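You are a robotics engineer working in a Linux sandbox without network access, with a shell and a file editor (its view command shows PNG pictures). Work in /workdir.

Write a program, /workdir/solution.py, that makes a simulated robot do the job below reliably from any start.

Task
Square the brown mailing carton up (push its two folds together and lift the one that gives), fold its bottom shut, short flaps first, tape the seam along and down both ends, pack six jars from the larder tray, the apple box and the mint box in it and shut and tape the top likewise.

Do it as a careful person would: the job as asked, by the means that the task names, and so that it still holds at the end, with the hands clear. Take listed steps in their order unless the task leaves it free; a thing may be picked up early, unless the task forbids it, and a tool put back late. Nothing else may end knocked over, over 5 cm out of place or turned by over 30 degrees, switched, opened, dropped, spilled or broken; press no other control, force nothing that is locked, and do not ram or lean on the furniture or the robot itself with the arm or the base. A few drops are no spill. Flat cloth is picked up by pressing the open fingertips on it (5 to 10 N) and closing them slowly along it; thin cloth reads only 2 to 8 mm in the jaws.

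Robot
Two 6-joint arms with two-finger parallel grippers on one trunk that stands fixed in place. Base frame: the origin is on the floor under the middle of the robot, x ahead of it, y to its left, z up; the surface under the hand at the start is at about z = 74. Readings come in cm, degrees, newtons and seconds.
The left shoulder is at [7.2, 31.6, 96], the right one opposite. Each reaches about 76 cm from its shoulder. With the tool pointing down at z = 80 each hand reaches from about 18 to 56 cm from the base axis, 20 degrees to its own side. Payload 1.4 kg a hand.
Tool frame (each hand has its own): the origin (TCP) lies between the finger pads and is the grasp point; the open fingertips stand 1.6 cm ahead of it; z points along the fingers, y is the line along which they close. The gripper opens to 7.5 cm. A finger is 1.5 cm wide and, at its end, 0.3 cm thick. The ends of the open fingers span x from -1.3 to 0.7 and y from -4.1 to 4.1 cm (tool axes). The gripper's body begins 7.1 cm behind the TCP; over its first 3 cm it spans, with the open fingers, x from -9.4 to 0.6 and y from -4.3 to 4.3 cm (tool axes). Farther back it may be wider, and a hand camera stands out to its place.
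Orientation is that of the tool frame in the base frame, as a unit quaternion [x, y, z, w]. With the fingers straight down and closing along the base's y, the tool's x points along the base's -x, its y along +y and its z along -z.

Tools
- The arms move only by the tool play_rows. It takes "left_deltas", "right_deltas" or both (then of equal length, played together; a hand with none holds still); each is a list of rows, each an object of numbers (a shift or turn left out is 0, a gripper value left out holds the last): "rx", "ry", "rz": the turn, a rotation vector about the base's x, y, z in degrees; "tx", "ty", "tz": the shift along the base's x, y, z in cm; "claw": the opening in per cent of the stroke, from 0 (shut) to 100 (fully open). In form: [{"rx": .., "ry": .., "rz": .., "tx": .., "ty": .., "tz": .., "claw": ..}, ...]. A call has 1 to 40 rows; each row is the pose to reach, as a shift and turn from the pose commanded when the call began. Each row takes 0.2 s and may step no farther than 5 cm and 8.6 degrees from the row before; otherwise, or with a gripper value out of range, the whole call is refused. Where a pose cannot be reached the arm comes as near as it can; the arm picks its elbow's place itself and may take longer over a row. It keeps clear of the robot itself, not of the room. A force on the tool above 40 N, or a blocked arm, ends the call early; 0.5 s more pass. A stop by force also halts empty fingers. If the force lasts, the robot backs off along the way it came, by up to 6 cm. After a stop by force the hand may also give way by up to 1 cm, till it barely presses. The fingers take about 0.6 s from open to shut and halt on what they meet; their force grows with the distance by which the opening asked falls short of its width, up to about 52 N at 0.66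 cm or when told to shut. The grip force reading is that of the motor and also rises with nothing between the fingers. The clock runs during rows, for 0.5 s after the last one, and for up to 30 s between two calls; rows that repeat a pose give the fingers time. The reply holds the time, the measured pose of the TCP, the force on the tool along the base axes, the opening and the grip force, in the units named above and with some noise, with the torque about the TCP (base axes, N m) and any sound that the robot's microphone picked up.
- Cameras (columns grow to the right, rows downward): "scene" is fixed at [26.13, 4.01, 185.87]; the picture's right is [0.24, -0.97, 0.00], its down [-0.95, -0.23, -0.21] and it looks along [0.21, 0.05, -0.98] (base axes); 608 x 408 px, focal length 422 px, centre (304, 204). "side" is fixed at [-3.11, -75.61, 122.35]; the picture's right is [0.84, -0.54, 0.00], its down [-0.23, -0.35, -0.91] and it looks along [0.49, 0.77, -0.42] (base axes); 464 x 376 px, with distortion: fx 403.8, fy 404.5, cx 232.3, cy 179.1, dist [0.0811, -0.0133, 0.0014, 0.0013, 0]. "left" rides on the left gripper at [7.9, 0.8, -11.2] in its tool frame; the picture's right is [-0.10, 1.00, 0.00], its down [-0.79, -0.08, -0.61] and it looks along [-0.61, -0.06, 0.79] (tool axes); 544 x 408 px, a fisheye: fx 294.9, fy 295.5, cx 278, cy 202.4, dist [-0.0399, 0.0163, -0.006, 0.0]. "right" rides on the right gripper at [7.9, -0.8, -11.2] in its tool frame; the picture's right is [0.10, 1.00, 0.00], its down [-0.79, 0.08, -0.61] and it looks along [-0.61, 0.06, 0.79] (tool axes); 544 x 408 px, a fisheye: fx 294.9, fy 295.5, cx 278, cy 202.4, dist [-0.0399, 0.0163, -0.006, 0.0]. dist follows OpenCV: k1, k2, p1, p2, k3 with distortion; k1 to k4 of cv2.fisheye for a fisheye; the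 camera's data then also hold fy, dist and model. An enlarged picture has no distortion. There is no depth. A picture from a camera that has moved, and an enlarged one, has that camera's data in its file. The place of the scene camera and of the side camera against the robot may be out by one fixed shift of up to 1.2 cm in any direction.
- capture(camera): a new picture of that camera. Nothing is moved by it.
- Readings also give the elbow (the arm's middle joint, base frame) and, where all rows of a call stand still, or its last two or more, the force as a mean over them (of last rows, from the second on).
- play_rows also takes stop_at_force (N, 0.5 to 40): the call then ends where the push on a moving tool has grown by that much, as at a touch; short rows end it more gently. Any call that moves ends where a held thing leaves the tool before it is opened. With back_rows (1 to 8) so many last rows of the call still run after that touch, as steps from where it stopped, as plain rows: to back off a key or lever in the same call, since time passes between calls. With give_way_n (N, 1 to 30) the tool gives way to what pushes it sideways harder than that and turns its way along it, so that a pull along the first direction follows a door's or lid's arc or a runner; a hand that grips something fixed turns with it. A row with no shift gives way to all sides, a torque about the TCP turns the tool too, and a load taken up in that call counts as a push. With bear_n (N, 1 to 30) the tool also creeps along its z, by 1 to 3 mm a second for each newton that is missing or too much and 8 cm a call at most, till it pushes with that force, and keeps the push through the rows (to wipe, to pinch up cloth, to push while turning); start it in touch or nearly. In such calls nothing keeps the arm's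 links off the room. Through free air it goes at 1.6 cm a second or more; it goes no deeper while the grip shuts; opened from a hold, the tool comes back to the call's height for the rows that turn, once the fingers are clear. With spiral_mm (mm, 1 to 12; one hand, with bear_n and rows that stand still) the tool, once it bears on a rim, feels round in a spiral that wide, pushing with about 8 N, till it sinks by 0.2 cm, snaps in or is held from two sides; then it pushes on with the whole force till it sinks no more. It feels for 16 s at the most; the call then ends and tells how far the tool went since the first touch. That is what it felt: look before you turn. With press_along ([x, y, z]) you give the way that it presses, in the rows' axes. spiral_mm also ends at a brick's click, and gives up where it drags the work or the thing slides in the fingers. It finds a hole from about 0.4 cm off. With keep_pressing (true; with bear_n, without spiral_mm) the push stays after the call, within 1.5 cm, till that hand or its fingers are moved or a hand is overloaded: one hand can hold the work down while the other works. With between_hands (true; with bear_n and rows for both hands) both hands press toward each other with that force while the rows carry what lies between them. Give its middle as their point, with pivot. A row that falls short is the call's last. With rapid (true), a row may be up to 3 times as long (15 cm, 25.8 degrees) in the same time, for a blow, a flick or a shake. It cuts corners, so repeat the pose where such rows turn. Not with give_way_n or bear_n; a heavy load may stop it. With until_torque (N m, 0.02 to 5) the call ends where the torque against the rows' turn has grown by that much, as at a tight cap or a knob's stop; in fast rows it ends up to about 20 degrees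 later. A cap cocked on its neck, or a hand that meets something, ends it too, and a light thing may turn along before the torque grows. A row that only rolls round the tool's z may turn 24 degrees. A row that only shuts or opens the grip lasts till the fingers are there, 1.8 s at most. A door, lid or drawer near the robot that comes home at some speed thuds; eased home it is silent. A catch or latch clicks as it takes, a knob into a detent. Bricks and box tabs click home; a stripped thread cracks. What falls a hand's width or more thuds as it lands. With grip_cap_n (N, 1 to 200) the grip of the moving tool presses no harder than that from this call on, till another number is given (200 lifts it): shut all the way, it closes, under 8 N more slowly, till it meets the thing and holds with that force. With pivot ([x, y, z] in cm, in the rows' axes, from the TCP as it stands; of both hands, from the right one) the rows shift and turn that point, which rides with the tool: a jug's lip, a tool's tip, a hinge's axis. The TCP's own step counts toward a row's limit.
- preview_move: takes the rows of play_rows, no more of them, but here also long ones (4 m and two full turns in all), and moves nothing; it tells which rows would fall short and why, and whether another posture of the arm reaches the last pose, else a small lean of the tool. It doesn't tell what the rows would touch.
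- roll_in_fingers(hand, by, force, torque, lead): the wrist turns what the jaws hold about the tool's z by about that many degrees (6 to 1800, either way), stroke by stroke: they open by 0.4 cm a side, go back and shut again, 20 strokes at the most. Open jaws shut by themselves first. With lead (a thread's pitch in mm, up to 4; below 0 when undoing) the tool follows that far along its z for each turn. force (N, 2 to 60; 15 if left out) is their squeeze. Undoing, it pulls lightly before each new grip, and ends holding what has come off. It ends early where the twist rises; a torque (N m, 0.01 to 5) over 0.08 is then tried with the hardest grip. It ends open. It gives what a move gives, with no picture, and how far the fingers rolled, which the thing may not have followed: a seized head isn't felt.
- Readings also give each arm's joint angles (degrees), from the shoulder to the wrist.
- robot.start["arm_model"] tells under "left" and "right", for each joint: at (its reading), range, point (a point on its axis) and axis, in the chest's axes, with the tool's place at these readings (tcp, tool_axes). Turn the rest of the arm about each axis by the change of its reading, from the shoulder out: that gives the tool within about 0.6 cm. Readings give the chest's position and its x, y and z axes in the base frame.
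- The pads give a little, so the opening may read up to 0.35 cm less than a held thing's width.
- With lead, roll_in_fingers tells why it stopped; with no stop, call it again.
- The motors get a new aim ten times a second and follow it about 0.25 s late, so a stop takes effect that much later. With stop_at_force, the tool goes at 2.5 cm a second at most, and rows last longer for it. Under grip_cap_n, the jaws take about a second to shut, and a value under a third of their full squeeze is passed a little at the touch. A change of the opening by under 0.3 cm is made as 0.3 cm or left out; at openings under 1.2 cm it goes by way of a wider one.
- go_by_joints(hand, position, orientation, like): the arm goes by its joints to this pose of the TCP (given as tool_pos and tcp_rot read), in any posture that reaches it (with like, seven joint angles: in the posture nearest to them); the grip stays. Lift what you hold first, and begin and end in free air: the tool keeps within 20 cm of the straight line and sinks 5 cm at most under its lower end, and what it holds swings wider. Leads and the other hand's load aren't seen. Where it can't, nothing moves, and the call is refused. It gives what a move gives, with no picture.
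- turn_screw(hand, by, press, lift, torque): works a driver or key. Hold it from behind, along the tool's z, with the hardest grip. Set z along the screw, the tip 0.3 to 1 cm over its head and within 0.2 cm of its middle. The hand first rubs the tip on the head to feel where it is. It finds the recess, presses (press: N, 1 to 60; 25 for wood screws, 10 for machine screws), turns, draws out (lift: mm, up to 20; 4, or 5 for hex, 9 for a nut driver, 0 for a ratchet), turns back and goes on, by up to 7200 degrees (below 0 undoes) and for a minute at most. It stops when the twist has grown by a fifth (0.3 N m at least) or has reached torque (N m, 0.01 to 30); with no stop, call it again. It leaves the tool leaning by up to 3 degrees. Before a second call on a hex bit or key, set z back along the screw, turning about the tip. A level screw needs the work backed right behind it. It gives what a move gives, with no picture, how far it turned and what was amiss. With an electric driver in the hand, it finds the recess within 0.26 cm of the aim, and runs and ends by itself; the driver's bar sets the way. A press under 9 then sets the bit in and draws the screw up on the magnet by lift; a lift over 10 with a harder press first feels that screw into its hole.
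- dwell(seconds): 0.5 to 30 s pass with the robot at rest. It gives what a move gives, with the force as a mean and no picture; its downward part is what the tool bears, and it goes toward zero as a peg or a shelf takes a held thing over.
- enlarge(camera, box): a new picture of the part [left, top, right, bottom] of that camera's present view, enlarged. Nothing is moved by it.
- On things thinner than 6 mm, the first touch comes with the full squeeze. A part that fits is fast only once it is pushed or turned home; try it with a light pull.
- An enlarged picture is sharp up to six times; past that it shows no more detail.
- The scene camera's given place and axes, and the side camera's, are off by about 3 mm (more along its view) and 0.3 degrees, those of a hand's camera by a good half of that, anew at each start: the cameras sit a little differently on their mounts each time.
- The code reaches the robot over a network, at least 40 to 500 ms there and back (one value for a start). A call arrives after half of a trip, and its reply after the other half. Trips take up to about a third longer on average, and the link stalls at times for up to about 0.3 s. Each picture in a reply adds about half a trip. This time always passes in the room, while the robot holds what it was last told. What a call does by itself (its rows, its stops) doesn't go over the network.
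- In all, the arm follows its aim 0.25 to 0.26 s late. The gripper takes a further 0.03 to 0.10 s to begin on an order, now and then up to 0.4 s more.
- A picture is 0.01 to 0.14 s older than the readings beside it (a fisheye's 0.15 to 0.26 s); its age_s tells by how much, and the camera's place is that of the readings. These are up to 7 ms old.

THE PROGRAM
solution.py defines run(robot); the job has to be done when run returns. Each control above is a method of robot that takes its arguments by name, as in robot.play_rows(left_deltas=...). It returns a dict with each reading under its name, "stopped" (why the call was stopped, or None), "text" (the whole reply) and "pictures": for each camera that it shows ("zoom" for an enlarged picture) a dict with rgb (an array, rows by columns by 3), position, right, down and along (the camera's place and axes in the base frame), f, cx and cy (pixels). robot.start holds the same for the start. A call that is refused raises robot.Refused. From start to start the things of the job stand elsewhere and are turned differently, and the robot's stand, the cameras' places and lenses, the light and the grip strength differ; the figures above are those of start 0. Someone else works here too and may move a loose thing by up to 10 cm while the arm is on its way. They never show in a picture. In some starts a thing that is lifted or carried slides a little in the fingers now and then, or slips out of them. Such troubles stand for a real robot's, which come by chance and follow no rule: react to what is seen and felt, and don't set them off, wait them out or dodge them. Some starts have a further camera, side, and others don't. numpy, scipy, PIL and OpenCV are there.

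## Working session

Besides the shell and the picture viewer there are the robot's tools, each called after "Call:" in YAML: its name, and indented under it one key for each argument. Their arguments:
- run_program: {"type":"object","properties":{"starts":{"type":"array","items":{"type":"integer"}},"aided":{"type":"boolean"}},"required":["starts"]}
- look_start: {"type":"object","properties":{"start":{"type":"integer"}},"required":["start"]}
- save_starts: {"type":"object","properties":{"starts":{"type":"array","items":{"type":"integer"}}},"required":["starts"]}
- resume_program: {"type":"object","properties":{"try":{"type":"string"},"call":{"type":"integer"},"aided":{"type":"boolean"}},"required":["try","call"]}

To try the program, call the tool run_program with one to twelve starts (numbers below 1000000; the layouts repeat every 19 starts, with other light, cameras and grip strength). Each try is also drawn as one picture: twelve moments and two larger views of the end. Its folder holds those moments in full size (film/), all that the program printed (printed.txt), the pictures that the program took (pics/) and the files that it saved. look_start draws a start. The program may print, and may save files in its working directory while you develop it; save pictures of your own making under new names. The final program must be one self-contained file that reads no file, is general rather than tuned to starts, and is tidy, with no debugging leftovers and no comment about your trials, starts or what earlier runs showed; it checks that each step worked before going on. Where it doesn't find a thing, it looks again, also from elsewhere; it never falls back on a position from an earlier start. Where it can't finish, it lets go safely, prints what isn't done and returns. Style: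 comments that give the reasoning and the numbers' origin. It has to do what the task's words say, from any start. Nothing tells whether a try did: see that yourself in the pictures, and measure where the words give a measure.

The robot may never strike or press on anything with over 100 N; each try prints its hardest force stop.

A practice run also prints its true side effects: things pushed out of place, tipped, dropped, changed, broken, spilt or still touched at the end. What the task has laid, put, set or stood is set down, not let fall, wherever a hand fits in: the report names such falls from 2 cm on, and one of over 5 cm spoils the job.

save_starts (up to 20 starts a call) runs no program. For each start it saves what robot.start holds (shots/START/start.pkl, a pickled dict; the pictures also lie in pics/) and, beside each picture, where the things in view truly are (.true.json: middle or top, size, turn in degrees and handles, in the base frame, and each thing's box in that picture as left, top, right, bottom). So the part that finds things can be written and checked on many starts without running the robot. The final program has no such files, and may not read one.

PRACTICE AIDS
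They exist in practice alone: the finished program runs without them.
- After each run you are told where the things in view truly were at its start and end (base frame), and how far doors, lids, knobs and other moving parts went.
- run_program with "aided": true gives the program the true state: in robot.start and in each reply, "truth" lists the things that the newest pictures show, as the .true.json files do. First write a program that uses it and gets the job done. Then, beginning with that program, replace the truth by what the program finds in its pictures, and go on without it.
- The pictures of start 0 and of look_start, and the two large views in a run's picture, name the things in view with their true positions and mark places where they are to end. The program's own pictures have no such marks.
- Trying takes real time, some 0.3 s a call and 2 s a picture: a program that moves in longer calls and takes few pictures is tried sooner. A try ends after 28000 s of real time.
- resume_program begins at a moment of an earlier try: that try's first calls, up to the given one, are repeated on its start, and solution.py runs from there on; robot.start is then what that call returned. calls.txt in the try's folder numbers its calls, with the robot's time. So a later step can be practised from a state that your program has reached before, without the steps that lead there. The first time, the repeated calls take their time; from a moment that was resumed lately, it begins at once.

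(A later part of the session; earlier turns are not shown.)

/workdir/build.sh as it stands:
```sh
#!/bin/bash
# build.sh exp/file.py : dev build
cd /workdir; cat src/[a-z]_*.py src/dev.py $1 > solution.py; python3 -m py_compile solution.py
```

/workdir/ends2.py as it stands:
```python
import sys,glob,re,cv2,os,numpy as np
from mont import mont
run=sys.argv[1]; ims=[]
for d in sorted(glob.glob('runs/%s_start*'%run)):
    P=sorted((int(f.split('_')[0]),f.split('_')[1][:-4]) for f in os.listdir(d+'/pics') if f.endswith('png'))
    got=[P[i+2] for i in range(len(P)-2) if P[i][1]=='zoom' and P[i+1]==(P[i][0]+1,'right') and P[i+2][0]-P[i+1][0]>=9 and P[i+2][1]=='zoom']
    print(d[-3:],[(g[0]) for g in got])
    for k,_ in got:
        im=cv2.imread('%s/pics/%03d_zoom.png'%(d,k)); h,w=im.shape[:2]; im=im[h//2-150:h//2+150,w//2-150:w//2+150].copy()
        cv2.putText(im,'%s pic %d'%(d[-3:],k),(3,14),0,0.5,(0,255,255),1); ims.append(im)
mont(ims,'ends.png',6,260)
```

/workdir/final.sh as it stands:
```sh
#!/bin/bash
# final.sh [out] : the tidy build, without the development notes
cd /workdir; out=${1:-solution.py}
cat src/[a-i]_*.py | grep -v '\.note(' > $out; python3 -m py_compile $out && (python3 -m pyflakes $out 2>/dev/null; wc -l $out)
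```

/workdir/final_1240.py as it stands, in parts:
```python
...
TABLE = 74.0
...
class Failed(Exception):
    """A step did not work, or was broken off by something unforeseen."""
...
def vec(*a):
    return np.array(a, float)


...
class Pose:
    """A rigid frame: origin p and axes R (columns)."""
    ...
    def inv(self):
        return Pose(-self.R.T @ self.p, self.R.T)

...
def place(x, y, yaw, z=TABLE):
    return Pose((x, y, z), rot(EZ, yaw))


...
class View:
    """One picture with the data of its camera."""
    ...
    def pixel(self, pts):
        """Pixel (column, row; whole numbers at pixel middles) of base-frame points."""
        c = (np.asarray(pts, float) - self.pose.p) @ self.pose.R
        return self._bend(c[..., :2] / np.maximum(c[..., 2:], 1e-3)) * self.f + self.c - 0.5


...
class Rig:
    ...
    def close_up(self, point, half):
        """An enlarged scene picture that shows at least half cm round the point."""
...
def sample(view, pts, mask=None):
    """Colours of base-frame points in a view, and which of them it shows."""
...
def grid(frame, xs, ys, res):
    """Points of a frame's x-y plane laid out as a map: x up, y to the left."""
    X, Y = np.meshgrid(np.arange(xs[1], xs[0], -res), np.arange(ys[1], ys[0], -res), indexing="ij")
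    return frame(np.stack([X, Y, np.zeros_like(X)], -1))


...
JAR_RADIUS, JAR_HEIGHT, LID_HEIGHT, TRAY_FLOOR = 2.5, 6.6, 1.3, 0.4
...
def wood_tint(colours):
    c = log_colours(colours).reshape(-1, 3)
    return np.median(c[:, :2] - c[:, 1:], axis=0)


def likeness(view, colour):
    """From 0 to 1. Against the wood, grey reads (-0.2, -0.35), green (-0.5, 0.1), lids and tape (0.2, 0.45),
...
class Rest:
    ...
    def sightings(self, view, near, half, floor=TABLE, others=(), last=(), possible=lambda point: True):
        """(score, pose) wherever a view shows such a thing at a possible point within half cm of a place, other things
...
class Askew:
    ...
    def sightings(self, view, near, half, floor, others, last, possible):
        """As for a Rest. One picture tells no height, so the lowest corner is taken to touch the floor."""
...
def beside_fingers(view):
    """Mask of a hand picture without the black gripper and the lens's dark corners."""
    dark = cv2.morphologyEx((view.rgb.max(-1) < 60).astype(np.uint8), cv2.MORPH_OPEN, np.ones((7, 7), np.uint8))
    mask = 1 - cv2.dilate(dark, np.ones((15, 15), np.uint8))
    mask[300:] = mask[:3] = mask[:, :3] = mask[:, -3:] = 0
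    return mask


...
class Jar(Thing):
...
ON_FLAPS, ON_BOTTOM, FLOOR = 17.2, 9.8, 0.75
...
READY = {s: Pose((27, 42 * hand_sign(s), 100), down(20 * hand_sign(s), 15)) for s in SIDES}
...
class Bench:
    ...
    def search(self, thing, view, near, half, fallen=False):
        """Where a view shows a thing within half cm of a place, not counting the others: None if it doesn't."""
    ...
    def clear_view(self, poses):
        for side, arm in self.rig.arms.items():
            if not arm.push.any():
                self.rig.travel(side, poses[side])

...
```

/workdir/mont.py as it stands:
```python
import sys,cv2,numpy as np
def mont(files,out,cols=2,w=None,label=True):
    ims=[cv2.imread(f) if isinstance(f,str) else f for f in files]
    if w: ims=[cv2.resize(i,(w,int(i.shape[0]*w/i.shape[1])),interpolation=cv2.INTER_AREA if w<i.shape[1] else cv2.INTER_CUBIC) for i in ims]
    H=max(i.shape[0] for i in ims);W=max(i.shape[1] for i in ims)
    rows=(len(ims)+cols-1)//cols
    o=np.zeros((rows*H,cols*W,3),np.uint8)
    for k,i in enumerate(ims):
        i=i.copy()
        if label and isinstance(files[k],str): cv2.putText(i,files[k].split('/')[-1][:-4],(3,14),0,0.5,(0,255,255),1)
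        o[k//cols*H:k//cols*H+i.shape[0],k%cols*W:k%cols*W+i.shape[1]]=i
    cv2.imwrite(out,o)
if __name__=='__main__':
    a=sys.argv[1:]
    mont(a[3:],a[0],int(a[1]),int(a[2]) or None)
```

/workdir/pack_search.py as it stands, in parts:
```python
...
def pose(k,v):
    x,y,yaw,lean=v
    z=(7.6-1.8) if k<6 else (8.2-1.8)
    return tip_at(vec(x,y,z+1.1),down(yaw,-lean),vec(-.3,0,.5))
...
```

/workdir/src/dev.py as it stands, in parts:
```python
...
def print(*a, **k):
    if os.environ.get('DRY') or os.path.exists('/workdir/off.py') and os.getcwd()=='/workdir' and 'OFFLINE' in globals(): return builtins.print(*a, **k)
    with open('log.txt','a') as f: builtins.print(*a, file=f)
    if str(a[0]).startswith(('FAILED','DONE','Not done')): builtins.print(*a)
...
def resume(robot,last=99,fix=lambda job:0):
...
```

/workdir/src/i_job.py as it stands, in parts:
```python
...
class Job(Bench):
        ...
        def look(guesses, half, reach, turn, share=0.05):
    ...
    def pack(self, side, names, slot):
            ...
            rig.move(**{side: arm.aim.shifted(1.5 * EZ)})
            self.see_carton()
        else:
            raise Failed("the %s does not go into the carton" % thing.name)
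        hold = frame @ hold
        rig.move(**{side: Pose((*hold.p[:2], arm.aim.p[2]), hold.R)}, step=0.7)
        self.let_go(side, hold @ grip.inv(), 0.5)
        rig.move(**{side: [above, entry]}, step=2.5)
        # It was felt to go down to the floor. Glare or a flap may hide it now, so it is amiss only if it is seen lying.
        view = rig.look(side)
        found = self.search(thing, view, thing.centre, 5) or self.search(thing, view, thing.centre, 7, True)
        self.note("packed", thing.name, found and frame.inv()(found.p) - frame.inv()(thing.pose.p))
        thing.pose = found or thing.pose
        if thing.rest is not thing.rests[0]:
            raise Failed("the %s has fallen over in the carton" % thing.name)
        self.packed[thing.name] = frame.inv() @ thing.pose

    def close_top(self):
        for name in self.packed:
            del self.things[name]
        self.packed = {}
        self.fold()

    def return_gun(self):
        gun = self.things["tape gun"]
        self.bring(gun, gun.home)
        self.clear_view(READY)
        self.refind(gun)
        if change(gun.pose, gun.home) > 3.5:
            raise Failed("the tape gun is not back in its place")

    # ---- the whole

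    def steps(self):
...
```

View /workdir/m1.png

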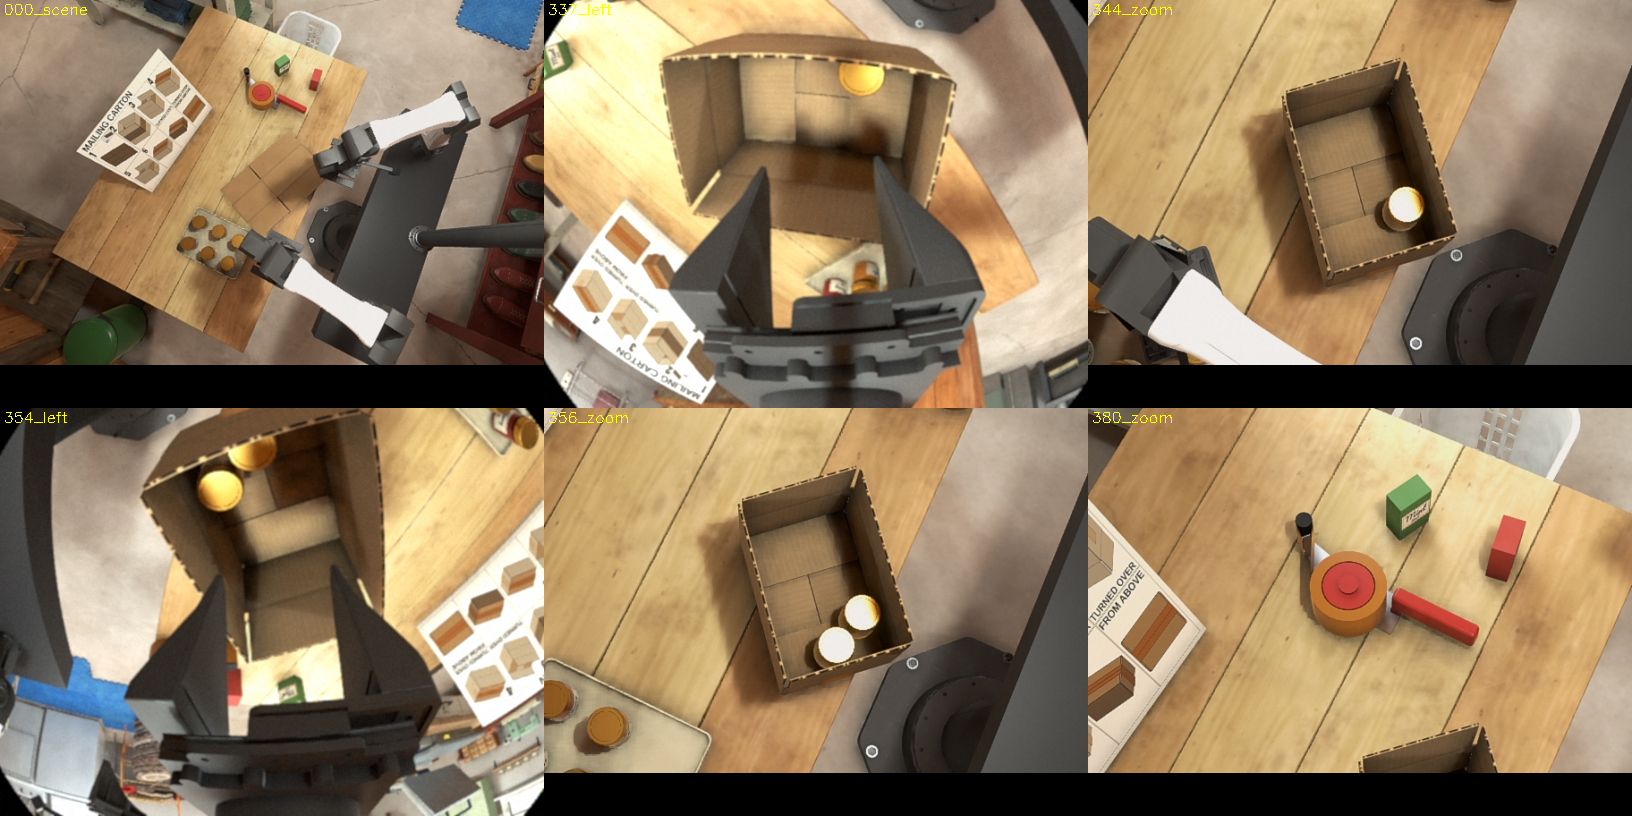

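```bash
cd /workdir && mkdir -p keep && cp -r runs/101_start256/pics keep/256 && ls runs/101_start256/pics/*.png | sed 's/.*pics\///; s/.png//' | tr '\n' ' ' | cut -c1-700; echo; awk '{printf "%s:%.1f:%s ", $1, $2-p, substr($4,1,3); p=$2}' runs/101_start256/calls.txt | tr ' ' '\n' | sed -n 1,112p | tr '\n' ' '; echo; cat src/d_calib.py; sed -n '/^def find_flat_carton/,/^def [a-z_]*(/p' src/c_see.py; sed -n '/^class View/,/^def /p' src/*.py | head -60
```

```text
000_left 000_right 000_scene 000_side 002_scene 003_zoom 004_zoom 005_zoom 006_zoom 007_zoom 008_zoom 010_left 011_right 014_left 015_right 018_left 019_right 021_left 022_right 025_left 026_right 029_left 030_right 032_left 033_right 036_left 037_right 039_left 040_right 043_left 044_right 046_left 047_right 050_left 051_right 053_left 054_right 057_left 058_right 060_left 061_right 064_left 065_right 068_scene 069_zoom 070_zoom 071_zoom 072_zoom 073_zoom 074_zoom 078_right 091_zoom 095_scene 096_zoom 097_zoom 098_zoom 099_zoom 100_zoom 101_zoom 102_scene 103_zoom 104_zoom 105_zoom 106_zoom 107_zoom 108_zoom 109_scene 110_zoom 111_zoom 112_zoom 113_zoom 114_zoom 115_zoom 119_right 134_zoom 

1:3.0:pla 2:0.1:cap 3:0.1:enl 4:0.1:enl 5:0.1:enl 6:0.2:enl 7:0.2:enl 8:0.1:enl 9:3.6:pla 10:0.1:cap 11:0.6:cap 12:2.6:pla 13:0.1:cap 14:0.5:cap 15:2.7:pla 16:0.1:cap 17:0.6:cap 18:4.0:pla 19:0.0:cap 20:0.6:cap 21:3.7:pla 22:0.1:cap 23:0.4:cap 24:3.7:pla 25:0.1:cap 26:0.5:cap 27:2.6:pla 28:0.1:cap 29:0.6:cap 30:4.5:pla 31:0.1:cap 32:0.4:cap 33:3.6:pla 34:0.1:cap 35:0.4:cap 36:2.5:pla 37:0.1:cap 38:0.6:cap 39:2.6:pla 40:0.1:cap 41:0.6:cap 42:4.0:pla 43:0.1:cap 44:0.5:cap 45:3.7:pla 46:0.0:cap 47:0.5:cap 48:3.6:pla 49:0.1:cap 50:0.5:cap 51:2.6:pla 52:0.1:cap 53:0.6:cap 54:4.6:pla 55:0.1:cap 56:0.4:cap 57:6.3:pla 58:0.1:cap 59:0.1:enl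 60:0.1:enl 61:0.1:enl 62:0.1:enl 63:0.1:enl 64:0.2:enl 65:32.0:pla 66:4.1:pla 67:0.0:cap 68:1.3:pla 69:2.1:pla 70:1.6:pla 71:1.2:pla 72:1.2:pla 73:1.4:pla 74:3.1:pla 75:1.2:pla 76:1.4:pla 77:1.0:pla 78:0.1:enl 79:3.9:pla 80:2.0:pla 81:0.1:cap 82:0.1:enl 83:0.1:enl 84:0.1:enl 85:0.2:enl 86:0.1:enl 87:0.1:enl 88:4.2:cap 89:0.1:enl 90:0.1:enl 91:0.2:enl 92:0.1:enl 93:0.1:enl 94:0.1:enl 95:1.8:cap 96:0.1:enl 97:0.1:enl 98:0.2:enl 99:0.1:enl 100:0.1:enl 101:0.1:enl 102:3.7:pla 103:3.9:pla 104:0.1:cap 105:1.2:pla 106:2.2:pla 107:1.6:pla 108:1.4:pla 109:4.5:pla 110:3.1:pla 111:1.4:pla 112:1.4:pla 


# --------------------------------------------------------------- calibration

def grain(rgb, valid, sigma):
    """The wood's pattern without light and shade: a band pass, scaled to even contrast."""
    g, k = log_colours(rgb.mean(-1)), valid.astype(np.float32)
    d = (blur(g * k, sigma) / (blur(k, sigma) + 1e-4) - blur(g * k, 3 * sigma) / (blur(k, 3 * sigma) + 1e-4)) * k
    return d / np.sqrt(blur(d * d, 5 * sigma) / (blur(k, 5 * sigma) + 1e-3) + 0.006 ** 2)


def beside_fingers(view):
    """Mask of a hand picture without the black gripper and the lens's dark corners."""
    dark = cv2.morphologyEx((view.rgb.max(-1) < 60).astype(np.uint8), cv2.MORPH_OPEN, np.ones((7, 7), np.uint8))
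    mask = 1 - cv2.dilate(dark, np.ones((15, 15), np.uint8))
    mask[300:] = mask[:3] = mask[:, :3] = mask[:, -3:] = 0
    return mask


def locate_camera(bench, bare, view, pivot):
    """A hand camera's true pose, found by laying its picture of the bench over the map; None if they don't match."""
    res, first = bench.RES, view.pose
    col, row = bench.pixel(vec(*(first.p + 10 * first.R[:, 2])[:2], TABLE)).astype(int)
    part = (slice(max(row - 200, 0), row + 200), slice(max(col - 200, 0), col + 200))
    pts, rgb, known = bench.points[part], bench.rgb[part].astype(np.float32), bare[part]
    near = np.linalg.norm(pts[..., :2] - first.p[:2], axis=-1) < 1.3 * (first.p[2] - TABLE)
    mask = beside_fingers(view)

    # The error is mostly a turn about the fingertips: try each yaw, and let a shift stand in for the tilt.
    wood, best = np.pad(grain(rgb[::2, ::2], known[::2, ::2], 1.0), 14), (-np.inf, None)
    for yaw in np.arange(-9, 9.1, 1.5):
        view.pose = first.turned(EZ, yaw, pivot)
        colours, seen = sample(view, pts[::2, ::2], mask)
        match = cv2.matchTemplate(wood, grain(colours, seen & near[::2, ::2], 1.0), cv2.TM_CCORR)
        shift = (14 - np.array(np.unravel_index(match.argmax(), match.shape))) * 2 * res
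        best = max(best, (match.max(), view.pose.shifted(vec(*shift, 0))), key=lambda b: b[0])
    view.pose = best[1]

    # Gauss-Newton on all six freedoms; places that don't correlate (things, shadows) lose their weight.
    for sigma, skip, rounds in ((1.5, 2, 8), (1.0, 2, 6), (1.2, 1, 5)):
        p, k, n = pts[::skip, ::skip], known[::skip, ::skip], near[::skip, ::skip]
        a = grain(rgb[::skip, ::skip], k, sigma)
        for _ in range(rounds):
            colours, seen = sample(view, p, mask)
            b = grain(colours, seen & n & k, sigma)
            use = cv2.erode((seen & n & k).astype(np.uint8), np.ones((5, 5), np.uint8)) > 0
            alike = (blur(a * b, 8 * sigma) / np.sqrt(blur(a * a, 8 * sigma) * blur(b * b, 8 * sigma) + 1e-3))[use]
            if use.sum() < 1000:
                return None
            weight = np.clip(alike, 0, 1) ** 3 / (1 + (a - b)[use] ** 2)
            slope = -np.stack(np.gradient((a + b) / 2), -1)[use] / (res * skip)
            ray = p[use] - view.pose.p
            normal = np.column_stack([slope, -(slope * ray[:, :2]).sum(1) / ray[:, 2]])
            J = np.hstack([normal, np.radians(np.cross(ray, normal))])
            change = 1.3 * np.linalg.solve(J.T @ (J * weight[:, None]) + np.eye(6), J.T @ (weight * (b - a)[use]))
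            view.pose = Pose(view.pose.p + change[:3], from_rotvec(change[3:]) @ view.pose.R)
    good = (alike > 0.6).sum() > 8000 and np.abs(change).max() < 0.04
    return view.pose if good else None


def fit_arms(shots, nadir):
    """Both arms' models and the map's scale from (side, joints, read tool pose, read camera pose, true camera pose)."""
    def misfits(x):
        models = {s: ArmModel(s, ArmModel.USUAL + x[14 * k:14 * k + 14] * ArmModel.SPREAD) for k, s in enumerate(SIDES)}
        rows = []
        for side, q, read, camera, found in shots:
            guess = models[side].true_pose(q, read) @ models[side].mount @ read.inv() @ camera
            place_ = nadir + (1 + 0.006 * x[28]) * (guess.p - nadir)
            rows.append(np.r_[(found.p - place_) / 0.07, rotvec(found.R @ guess.R.T) / 0.15])
        return models, np.reshape(rows, (-1, 6))

    x = np.zeros(29)
    for loss in ("linear", "cauchy"):
        x = optimize.least_squares(lambda v: np.r_[misfits(v)[1].ravel(), v], x, loss=loss, f_scale=2.5, max_nfev=8).x
    models, rows = misfits(x)
    return models, 0.006 * x[28], np.sqrt((rows ** 2).mean(1))


# Looks for the left arm (the right one mirrors them): place, heading, lean, and turns about the tool's x and z.
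CALIBRATION_LOOKS = (((38, 44, 96), 45, 15, 10, 0), ((52, 36, 94), -25, 25, -15, -20), ((54, 20, 93), 10, 15, 15, -35),
                     ((46, 16, 95), -45, 25, 0, 15), ((32, 18, 91), -10, 0, -15, -45), ((30, 30, 97), 0, 20, 20, 55),
                     ((44, 40, 92), 15, 5, -20, 50), ((28, 44, 93), 50, 5, 0, -40))


def calibrate(rig, bench, bare):
    """The motors' readings are some degrees off: measure both arms against the scene camera's map."""
    shots, wood = [], {s: [] for s in SIDES}
    for rise in (0.0, 2.5):
        for (x, y, z), yaw, lean, swing, roll in CALIBRATION_LOOKS:
            goals = {}
            for side in SIDES:
                s = hand_sign(side)
                goals[side] = Pose((x - rise, s * y, z + rise), down(s * yaw, lean) @ rot(EX, s * swing) @ rot(EZ, s * roll))
            rig.move(**goals, step=4.5, turn=8.2, hold=1)
            for side, arm in rig.arms.items():
                view = rig.look(side)
                camera = arm.read @ (arm.at @ arm.model.mount).inv() @ view.pose
                found = locate_camera(bench, bare, view, arm.at.p)
                if found is not None:
                    shots.append((side, arm.q, arm.read, camera, found))
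                    points = bench.points[bare][::40]
                    colours, seen = sample(view, points, beside_fingers(view))
                    wood[side].append(bench.wood + wood_tint(colours[seen]) - wood_tint(sample(bench, points[seen])[0]))
        models, scale, misfit = fit_arms(shots, vec(*bench.pose.p[:2], TABLE))
        good = [sum(shot[0] == side and m < 2.5 for shot, m in zip(shots, misfit)) for side in SIDES]
        if min(good) >= 4:
            break
    else:
        raise Failed("the scene camera does not show the bench as the hand cameras see it")
    for side, arm in rig.arms.items():
        arm.refit(models[side])
        rig.wood[side] = np.median(wood[side], axis=0)
    # A map that came out too large was taken from lower down than the camera's data say.
    rig.scene_drop = (bench.pose.p[2] - TABLE) * scale / (1 + scale)
    bench.pose = bench.pose.shifted(-rig.scene_drop * EZ)
def find_flat_carton(bench):
    """The flat carton's frame (x toward its top flaps, y toward its left fold) by its outline, creases and two slots."""
    res, best = 0.2, (-np.inf, None)

    def score_map(frame, half):
        pts = grid(frame, (-half, half), (-half - 6, half + 6), res)
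        img = blur(log_colours(sample(bench, pts)[0]), 0.8)
        across, along = (np.minimum(np.linalg.norm(g, axis=-1), 0.06) for g in np.gradient(img, axis=(0, 1)))
        grey = img.mean(-1)
        slot = np.clip(np.minimum(np.roll(grey, 4, 1), np.roll(grey, -4, 1)) - grey, 0, 0.4)
        crease = np.clip(np.minimum(np.roll(grey, 4, 0), np.roll(grey, -4, 0)) - grey, -0.05, 0.08)

        def line(image, x, y, dx, dy):
            mean = cv2.blur(image, (max(1, round(dy / res)), max(1, round(dx / res))))
            return ndimage.shift(mean, (x / res, y / res), order=0)

        total = 0.0
        for s in (-1, 1):
            total = (total + np.log(0.01 + line(across, s * FLAT_WIDE / 2, 0, 0, FLAT_LONG - 2))
                     + np.log(0.01 + line(along, 0, s * FLAT_LONG / 2, FLAT_WIDE - 2, 0))
                     + np.log(0.03 + line(slot, s * 8.7, FLAT_LONG / 2 - WIDE - 0.1, 6, 0))
                     + np.log(0.07 + line(crease, s * DEEP / 2, 0, 0, FLAT_LONG - 2)))
        k = np.unravel_index(np.argmax(total), total.shape)
        return total[k], Pose(pts[k], frame.R)

    for yaw in np.arange(-40, 40.1, 2.0):
        best = max(best, score_map(place(43, 0, yaw, TABLE + 1.1), 36), key=lambda b: b[0])
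    rough = best[1]
    for turn in np.arange(-1.5, 1.6, 0.5):
        best = max(best, score_map(rough.turned(EZ, turn), 16), key=lambda b: b[0])
    return place(*best[1].p[:2], heading(best[1].R[:, 0]))
class View:
    """One picture with the data of its camera."""

    def __init__(self, pic):
        self.rgb = np.asarray(pic["rgb"])
        self.pose = Pose(pic["position"], Rotation.from_matrix(
            np.column_stack([pic["right"], pic["down"], pic["along"]])).as_matrix())
        self.f = vec(pic["f"], pic.get("fy", pic["f"]))
        self.c = vec(pic["cx"], pic["cy"])
        self.model = pic.get("model")
        self.dist = np.array(pic.get("dist", np.zeros(5)), float)

    def _bend(self, n):
        r2 = np.sum(n * n, -1, keepdims=True)
        k = self.dist
        if self.model == "fisheye":
            r = np.sqrt(r2) + 1e-9
            t = np.arctan(r)
            return n / r * t * (1 + t * t * (k[0] + t * t * (k[1] + t * t * (k[2] + t * t * k[3]))))
        if self.model:
            x, y = n[..., :1], n[..., 1:]
            skew = np.concatenate([2 * k[2] * x * y + k[3] * (r2 + 2 * x * x),
                                   k[2] * (r2 + 2 * y * y) + 2 * k[3] * x * y], -1)
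            return n * (1 + r2 * (k[0] + r2 * (k[1] + r2 * k[4]))) + skew
        return n

    def pixel(self, pts):
        """Pixel (column, row; whole numbers at pixel middles) of base-frame points."""
        c = (np.asarray(pts, float) - self.pose.p) @ self.pose.R
        return self._bend(c[..., :2] / np.maximum(c[..., 2:], 1e-3)) * self.f + self.c - 0.5


# -------------------------------------------------------------------- motion

class ArmModel:
    """Where a tool truly is at given joint readings.

    Its 14 numbers: six joint offsets, the shift and the tilt of the arm's foot, and the shift of the camera on its mount.
    """
    USUAL = np.r_[0, 0.4, np.zeros(8), -0.9, np.zeros(3)]
    SPREAD = np.r_[0.4, 0.4, 0.5, 2.5, 2.0, 2.5, 1.5, 1.5, 0.4, 0.3, 0.3, 0.18, 0.18, 0.18]
    SOFT = vec(0.19, 0.19, 0.22, 5.4, 5.6, 6.0)         # degrees that a motor lags its aim for each N m
    GIVE = vec(0.04, 0.025, 0.07, 0.34, 0.51, 0.5)      # degrees that a joint yields behind its motor for each N m
    WEIGHTS = (11.8, 9.8, 6.9, 8.8)                     # N: upper arm, forearm, wrist, hand

    def __init__(self, side, numbers=None):
        self.side = side
        self.numbers = self.USUAL.copy() if numbers is None else numbers
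        foot, tilt = vec(6, 30 * hand_sign(side), 92), from_rotvec([*self.numbers[9:11], 0])
        self.foot = Pose(foot - tilt @ foot + self.numbers[6:9], tilt)
        self.mount = Pose(self.numbers[11:14])

    def torques(self, q, forces=()):
        """Joint torques (N m) of the arm's own weight, and of outside forces given as (point on the tool, force)."""
        shoulder, elbow, pitch, centre, tool = arm_frames(self.side, q)
        s = hand_sign(self.side)
        across = level(90 - s * q[0])
        origins = np.array([vec(6, 30 * s, 0), shoulder, elbow, pitch, centre, centre])
        axes = np.array([-s * EZ, across, across, across, s * np.cross(unit(centre - pitch), across), -s * tool.R[:, 2]])
```

```bash
cd /workdir && for s in 254 255 257 258 259 260 261 262 263 264 265; do echo "== $s"; ls runs/101_start$s/pics/*.png | sed 's/.*pics\///; s/.png//; s/_zoom/z/; s/_left/L/; s/_right/R/; s/_scene/S/; s/^0*//' | tr '\n' ' '; echo; done; python3 ends2.py 101
```

```text
== 254
L R S _side 2S 3z 4z 5z 6z 7z 8z 11L 12R 14L 15R 18L 19R 21L 22R 25L 26R 29L 30R 32L 33R 36L 37R 40S 41z 42z 43z 44z 45z 46z 50R 68z 76z 80z 99z 112z 115z 125z 128z 134z 136z 142z 145z 149z 156z 160z 167z 172z 178R 184z 185R 219z 222z 230z 233z 246z 249z 258z 260L 265z 275L 277L 282z 292L 294L 299z 309L 311L 316z 326L 328L 333z 343L 345L 350z 360L 363R 376R 381z 392R 394R 399z 408R 411z 414z 419z 421z 427z 429z 433z 437z 440z 447z 452z 457R 463z 464R 496z 498R 510z 
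== 255
L R S _side 2S 3z 4z 5z 6z 9L 10R 12L 13R 16L 17R 20L 21R 23L 24R 27L 28R 31L 32R 35L 36R 39S 40z 41z 42z 43z 47R 65z 73z 77z 85z 89z 107z 119z 122z 131z 134z 140z 142z 148z 150z 155z 162z 165z 173z 178z 183R 190z 191R 224z 228z 236z 240z 253z 255z 264z 266L 271z 281L 283L 288z 298L 300L 305z 315L 317L 322z 332L 334L 339z 349L 351L 356z 366L 369R 374z 384R 386R 391z 401R 403z 406z 411z 413z 419z 421z 425z 429z 432z 440z 444z 449R 455z 456R 488z 490R 502z 
== 257
L R S _side 2S 3z 4z 5z 6z 9L 10R 12L 13R 16L 17R 20L 21R 24L 25R 28L 29R 31L 32R 35L 37R 40S 41z 42z 43z 44z 48R 67z 75z 79z 87z 91z 110z 122z 125z 134z 137z 142z 145z 151z 153z 158z 163z 167z 174z 179z 185R 191z 192R 225z 229z 238z 242z 255z 257z 266z 268L 273z 283L 285L 290z 300L 302L 307z 317L 319L 324z 334L 336L 341z 351L 353L 358z 368L 371R 376z 386R 388R 393z 403R 405z 408z 413z 415z 421z 423z 427z 431z 434z 442z 446z 451R 457z 458R 490z 492R 504z 
== 258
L R S _side 2S 3z 4z 5z 6z 8L 9R 12L 13R 15L 16R 19L 20R 22L 23R 26L 27R 29L 30R 33L 34R 37S 38z 39z 40z 41z 45R 63z 71z 75z 94z 107z 110z 119z 122z 128z 130z 136z 139z 143z 150z 154z 161z 166z 171R 178z 179R 212z 216z 223z 227z 240z 242z 251z 253L 258z 268L 270L 275z 285L 287L 292z 302L 304L 309z 319L 321L 326z 336L 339L 344z 354L 357R 370R 375z 386R 388R 393z 403R 405z 408z 413z 415z 421z 423z 427z 431z 434z 442z 446z 451R 457z 458R 490z 492R 504z 
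== 259
L R S _side 2S 3z 4z 5z 6z 9L 10R 12L 13R 16L 17R 20L 21R 24L 25R 28L 29R 31L 32R 35L 37R 40S 41z 42z 43z 44z 48R 67z 75z 79z 87z 91z 109z 121z 124z 133z 136z 142z 144z 150z 152z 157z 162z 166z 173z 178z 184R 190z 191R 224z 228z 236z 239z 248z 251z 264z 267z 275z 278L 283z 293L 295L 300z 310L 312L 317z 326L 329L 334z 343L 345L 351z 360L 362L 373z 375L 380z 390L 393R 398z 408R 410R 415z 424R 426z 430z 435z 437z 442z 444z 449z 454z 457z 464z 468z 474R 480z 481R 498z 500z 504R 516z 520S 521z 522z 523z 524z 526z 530R 536z 537R 568z 570R 583z 
== 260
L R S _side 2S 3z 4z 5z 6z 7z 8z 11L 12R 14L 15R 18L 19R 22L 23R 26L 27R 30L 31R 33L 34R 38L 39R 42S 43z 44z 45z 46z 47z 48z 52R 71z 79z 83z 101z 105z 124z 136z 139z 148z 151z 156z 159z 164z 167z 171z 176z 179z 187z 191z 197R 204z 205R 238z 241z 249z 252z 265z 267z 276z 279L 284z 294L 296L 301z 311L 313L 318z 328L 330L 335z 345L 347L 352z 361L 364L 369z 378L 382R 387z 396R 398R 404z 413R 415z 418z 424z 426z 431z 433z 438z 442z 445z 452z 456z 462R 468z 469R 500z 502R 515z 
== 261
L R S _side 2S 3z 4z 5z 7L 8R 11L 12R 14L 15R 18L 19R 21L 22R 25L 26R 28L 29R 32L 33R 35S 36z 37z 38z 42R 60z 68z 72z 91z 105z 108z 118z 121z 127z 129z 135z 138z 142z 149z 153z 160z 165z 170R 177z 178R 214z 217z 226z 229z 237z 241z 249z 252z 265z 268z 276z 279L 284z 293L 296L 301z 310L 313L 318z 327L 330L 340z 342L 347z 357L 359L 361L 374L 379z 389L 391L 396z 405L 409R 414z 423R 426R 438R 443z 453R 455z 458z 463z 465z 471z 473z 477z 481z 484z 491z 496z 501R 507z 508R 539z 542R 554z 
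== 262
L R S _side 2S 3z 4z 5z 6z 7z 8z 10L 11R 14L 15R 18L 19R 21L 22R 25L 26R 29L 30R 32L 33R 36L 37R 39S 40z 41z 42z 43z 44z 45z 49R 67z 75z 79z 98z 110z 113z 122z 125z 131z 133z 139z 141z 146z 151z 154z 162z 166z 172R 179z 180R 213z 216z 225z 228z 241z 244z 252z 255L 260z 270L 272L 277z 287L 289L 294z 304L 306L 311z 321L 323L 335L 341z 350L 353L 359z 368L 371R 377z 386R 388R 393z 403R 405z 408z 413z 416z 421z 423z 427z 432z 435z 443z 447z 452R 458z 459R 468R 470R 476z 477R 508z 510R 523z 
== 263
L R S _side 2S 3z 4z 5z 6z 8L 9R 12L 13R 16L 17R 19L 21R 23L 24R 27L 28R 31L 32R 35L 36R 39S 40z 41z 42z 43z 47R 65z 73z 77z 95z 109z 112z 122z 125z 131z 133z 139z 142z 146z 151z 155z 162z 167z 173R 180z 181R 214z 218z 225z 228z 241z 244z 253z 255L 260z 270L 272L 277z 287L 289L 294z 304L 306L 311z 321L 323L 328z 338L 340L 345z 355L 358R 363z 373R 376R 381z 391R 393z 396z 401z 404z 409z 411z 415z 419z 423z 430z 434z 439R 446z 447R 479z 481R 494z 
== 264
L R S _side 2S 3z 4z 5z 6z 7z 8z 10L 11R 14L 15R 17L 18R 21L 22R 24L 25R 28L 29R 31L 32R 35L 36R 39S 40z 41z 42z 43z 44z 45z 49R 66z 75z 79z 98z 111z 114z 123z 126z 132z 134z 140z 143z 147z 154z 158z 165z 170z 176R 182z 183R 218z 222z 229z 232z 245z 248z 256z 259L 264z 274L 276L 281z 291L 293L 298z 308L 310L 315z 325L 327L 332z 342L 344L 349z 359L 362R 367z 377R 379R 381R 386z 396R 398z 401z 406z 409z 414z 416z 420z 424z 428z 435z 439z 444R 451z 452R 483z 485R 498z 
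== 265
L R S _side 2S 3z 4z 5z 6z 7z 8z 10L 11R 14L 15R 18L 19R 21L 22R 25L 26R 29L 30R 32L 33R 36L 37R 40S 41z 42z 43z 44z 45z 46z 50R 67z 76z 80z 98z 111z 115z 122z 134z 138z 144z 157z 160z 169z 172z 177z 180z 185z 187z 192z 198z 202z 209z 214z 219R 226z 227R 260z 264z 272z 275z 288z 290z 299z 301L 306z 316L 318L 323z 333L 335L 340z 350L 352L 357z 367L 369L 374z 383L 386L 391z 400L 403R 409z 418R 420R 425z 435R 437z 440z 445z 448z 453z 455z 459z 463z 466z 474z 478z 483R 496z 499S 500z 501z 502z 503z 504z 505z 507z 511R 523z 527S 528z 529z 530z 531z 532z 533z 548S 549z 550z 551z 552z 553z 554z 556z 560R 566z 567R 575R 582z 583R 591R 597z 598R 615z 617z 621R 627z 628R 659z 661R 674z 
254 [219, 496]
255 [224, 488]
256 [281]
257 [225, 490]
258 [212, 490]
259 [224, 498, 568]
260 [238, 500]
261 [214, 539]
262 [213, 508]
263 [214, 479]
264 [218, 483]
265 [260, 615, 659]
```

View /workdir/ends.png

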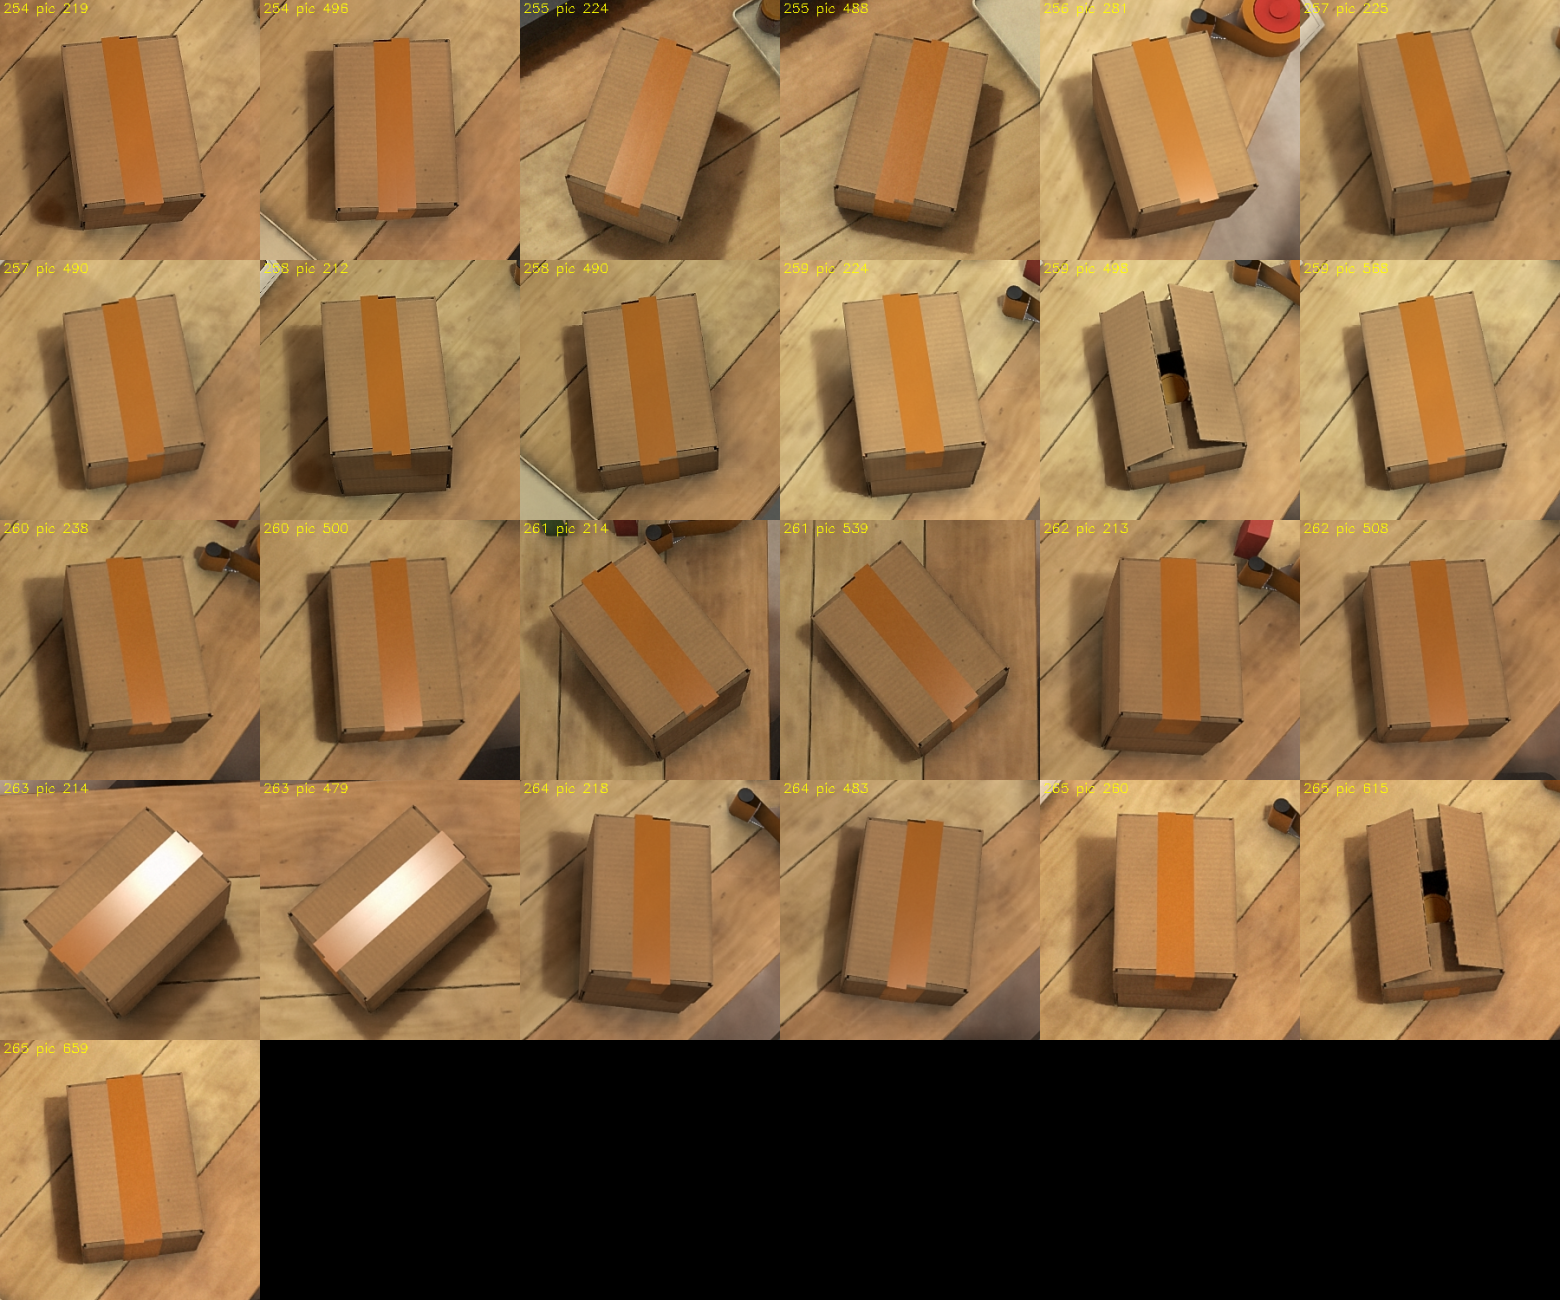

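```bash
cd /workdir && cat > glare.py <<'E'
import json,sys
exec(open(sys.argv[1]).read())
def load(n):
    d=json.load(open('keep/256/%s.json'%n)); d['rgb']=cv2.imread('keep/256/%s.png'%n)[...,::-1].copy(); return View(d)
# wood tint of the left camera from its calibration pictures
W=[]
for n in ('010_left','014_left','018_left','021_left'):
    v=load(n); pts=grid(Pose((50,20,TABLE)),(-15,15),(-25,25),1.0).reshape(-1,3); c,s=sample(v,pts,beside_fingers(v)); W.append(wood_tint(c[s]))
W=np.median(W,0); print('wood',W)
v=load('354_left')
for dw in (0,0.04,0.08,0.12):
    v.wood=W+(0,dw)
    for k,r in enumerate(Jar.rests):
        print(dw,k,[(round(s,2),p(Jar.middle).round(1).tolist(),v.pixel(p(Jar.middle)).round().tolist()) for s,p in r.sightings(v,vec(37.6,5.7,78),8,TABLE+0.7*(k==0))])
print(v.rgb[82,220],v.rgb[40,255], v.rgb[100,225], v.rgb[60,300])
v.wood=W
cv2.imwrite('m1.png',np.hstack([v.rgb[...,::-1],np.dstack([likeness(v,'gold')*255]*3).astype(np.uint8)]))
E
python3 glare.py final_1240.py
```

```text
wood [0.21542037 0.38372517]
0 0 [(np.float64(0.57), [36.0, -0.3, 78.0], [221.0, 69.0])]
0 1 [(np.float64(0.32), [43.5, 6.5, 76.5], [306.0, 39.0])]
0 2 []
0.04 0 [(np.float64(0.58), [36.0, -0.3, 78.0], [221.0, 69.0])]
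0.04 1 []
0.04 2 []
0.08 0 [(np.float64(0.57), [36.0, -0.3, 78.0], [220.0, 69.0])]
0.08 1 []
0.08 2 []
0.12 0 [(np.float64(0.53), [36.0, -0.3, 78.0], [220.0, 69.0])]
0.12 1 []
0.12 2 []
[255 249 127] [135  77  22] [250 201  97] [48 23  7]
```

View /workdir/m1.png

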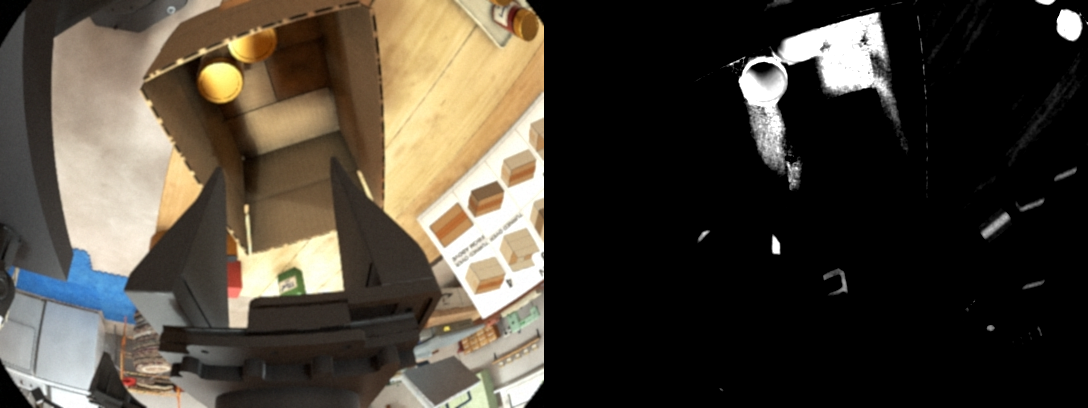

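```bash
cd /workdir && python3 - <<'E'
p='src/i_job.py'; s=open(p).read()
a=s.index("        # It was felt to go down to the floor.")
b=s.index("        if thing.rest is not thing.rests[0]:\n            raise Failed(\"the %s has fallen over")
s=s[:a]+"        self.check_packed(side, thing)\n"+s[b:]
old='''        if thing.rest is not thing.rests[0]:
            raise Failed("the %s has fallen over in the carton" % thing.name)
        self.packed[thing.name] = frame.inv() @ thing.pose
'''
new='''        self.packed[thing.name] = frame.inv() @ thing.pose

    def check_packed(self, side, thing):
        """It was felt to go down to the floor. Glare or a flap may hide it now, and deep shade on card has the lids' colour,
        so it is amiss only if it is seen lying at the same place from the hand and, with the hand away, from above."""
        def seen(view):
            return self.search(thing, view, thing.centre, 5) or self.search(thing, view, thing.centre, 7, True) or thing.pose

        found = seen(self.rig.look(side))
        if found.R[2, 2] < 0.5:
            self.clear_view(READY)
            again = seen(self.rig.close_up(thing.centre, 26))
            found = again if np.linalg.norm(again(thing.middle) - found(thing.middle)) < JAR_RADIUS else thing.pose
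        self.note("packed", thing.name, found.p - thing.pose.p, found.R[2, 2])
        thing.pose = found
        if thing.rest is not thing.rests[0]:
            raise Failed("the %s has fallen over in the carton" % thing.name)
'''
assert old in s
open(p,'w').write(s.replace(old,new))
E
cat > exp/x.py <<'E'
_cp=Job.check_packed
def _cp2(self,side,thing):
    real=self.search
    def fake(t,view,near,half,fallen=False):
        if view.model=='fisheye':
            return (place(*(near+vec(4,1,0))[:2],30,TABLE+FLOOR)@t.rests[1].pose) if fallen else None
        return real(t,view,near,half,fallen)
    self.search=fake
    try: _cp(self,side,thing)
    finally: del self.search
Job.check_packed=_cp2
def run(robot):
    resume(robot,15)
E
./final.sh final_1345.py; diff final_1240.py final_1345.py; ./build.sh exp/x.py; grep "CHECKPOINT 7 " runs/095_start251/log.txt
```

```text
2779 final_1345.py
2676,2679c2676,2690
<         # It was felt to go down to the floor. Glare or a flap may hide it now, so it is amiss only if it is seen lying.
<         view = rig.look(side)
<         found = self.search(thing, view, thing.centre, 5) or self.search(thing, view, thing.centre, 7, True)
<         thing.pose = found or thing.pose
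---
>         self.check_packed(side, thing)
>         self.packed[thing.name] = frame.inv() @ thing.pose
> 
>     def check_packed(self, side, thing):
>         """It was felt to go down to the floor. Glare or a flap may hide it now, and deep shade on card has the lids' colour,
>         so it is amiss only if it is seen lying at the same place from the hand and, with the hand away, from above."""
>         def seen(view):
>             return self.search(thing, view, thing.centre, 5) or self.search(thing, view, thing.centre, 7, True) or thing.pose
> 
>         found = seen(self.rig.look(side))
>         if found.R[2, 2] < 0.5:
>             self.clear_view(READY)
>             again = seen(self.rig.close_up(thing.centre, 26))
>             found = again if np.linalg.norm(again(thing.middle) - found(thing.middle)) < JAR_RADIUS else thing.pose
>         thing.pose = found
2682d2692
<         self.packed[thing.name] = frame.inv() @ thing.pose
CHECKPOINT 7 call 229 time 540.8
```

Call:
resume_program:
  try: "095_start251"
  call: 229

```text
start 251: the program ran to its end; ended at 1042 s after 224 calls; force stops 1, the hardest at 40 N; side effects: none; picture: runs/102_start251/film.png
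truly, at the start (base frame, cm): brown mailing carton middle [46.8, -1.4, 74.2], turned -110.0 degrees; jar middle [54.5, 17.3, 77.7], turned -99.0 degrees; brown mailing carton inside top [42.8, 0.0, 81.8], turned -110.0 degrees; jar middle [54.5, 25.7, 77.7], turned -81.0 degrees; jar middle [62.4, 17.3, 77.7], turned -81.0 degrees; jar middle [62.4, 25.7, 77.7], turned -90.0 degrees; jar middle [46.6, 25.7, 77.7], turned -99.0 degrees; jar middle [46.6, 17.3, 77.7], turned -90.0 degrees; apple box middle [48.8, -52.2, 77.6], turned -100.0 degrees; mint box middle [63.3, -55.7, 77.6], turned -74.0 degrees; brown mailing carton back bottom flap middle [33.6, -12.6, 75.1], turned to 0.0 degrees (shut 90.0, open 0.0); brown mailing carton right bottom flap middle [32.7, -16.0, 74.4], turned to -0.0 degrees (shut 90.0, open 0.0); brown mailing carton back wall middle [41.7, -15.5, 75.1], turned to 178.0 degrees (shut 90.0, open 0.0); brown mailing carton right wall middle [40.5, -18.9, 74.4], turned to 2.0 degrees (shut 90.0, open 0.0); brown mailing carton front bottom flap middle [38.7, 1.5, 74.2], turned to 0.0 degrees (shut 90.0, open 0.0); brown mailing carton back top flap middle [49.8, -18.5, 75.1], turned to 0.0 degrees (shut 90.0, open 0.0)
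truly, at the end (base frame, cm): brown mailing carton middle [46.1, 3.5, 79.0], turned -49.0 degrees; jar middle [33.9, -1.2, 78.0], turned -40.0 degrees; brown mailing carton inside top [40.3, -1.5, 74.8], turned -49.0 degrees; jar middle [34.3, 4.1, 78.0], turned -160.0 degrees; jar middle [40.9, 4.6, 78.0], turned -85.0 degrees; jar middle [39.7, -0.7, 77.7], turned 133.0 degrees; jar middle [44.7, -0.1, 77.9], turned 111.0 degrees; jar middle [38.1, -5.5, 77.8], turned -48.0 degrees; apple box middle [47.3, -5.6, 78.3], turned -46.0 degrees; mint box middle [42.3, -9.6, 78.3], turned -100.0 degrees; red tape gun middle [36.9, -46.9, 76.9], turned 39.0 degrees; brown mailing carton back top flap middle [34.7, -6.8, 87.6], turned to 0.2 degrees (shut 90.0, open 0.0); brown mailing carton left top flap middle [33.1, 6.9, 87.2], turned to -0.7 degrees (shut 90.0, open 0.0); brown mailing carton right top flap middle [47.7, -10.1, 87.2], turned to 0.0 degrees (shut 90.0, open 0.0); brown mailing carton back wall middle [34.7, -6.8, 79.0], turned to 91.5 degrees (shut 90.0, open 0.0); brown mailing carton left wall middle [33.1, 6.8, 79.0], turned to 88.5 degrees (shut 90.0, open 0.0)
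truly, parts that move: brown mailing carton back bottom flap turns from 90 (shut) to 0 (open) degrees: 0 at the start, -11.1 to 90.3 on the way, 90 at the end; brown mailing carton right bottom flap turns from 90 (shut) to 0 (open) degrees: -0 at the start, -0 to 108.4 on the way, 89.7 at the end; brown mailing carton back wall turns from 90 (shut) to 0 (open) degrees: 178 at the start, 45 to 178 on the way, 91.5 at the end; brown mailing carton right wall turns from 90 (shut) to 0 (open) degrees: 2 at the start, 2 to 135 on the way, 88.5 at the end; brown mailing carton front bottom flap turns from 90 (shut) to 0 (open) degrees: 0 at the start, -0.7 to 90.3 on the way, 90.1 at the end; brown mailing carton back top flap turns from 90 (shut) to 0 (open) degrees: 0 at the start, 0 to 0.2 on the way, 0.2 at the end; brown mailing carton right top flap turns from 90 (shut) to 0 (open) degrees: -0 at the start, -0 to -0 on the way, 0 at the end; brown mailing carton left bottom flap turns from 90 (shut) to 0 (open) degrees: 0 at the start, 0 to 103.7 on the way, 89.8 at the end
DONE up to 15
```

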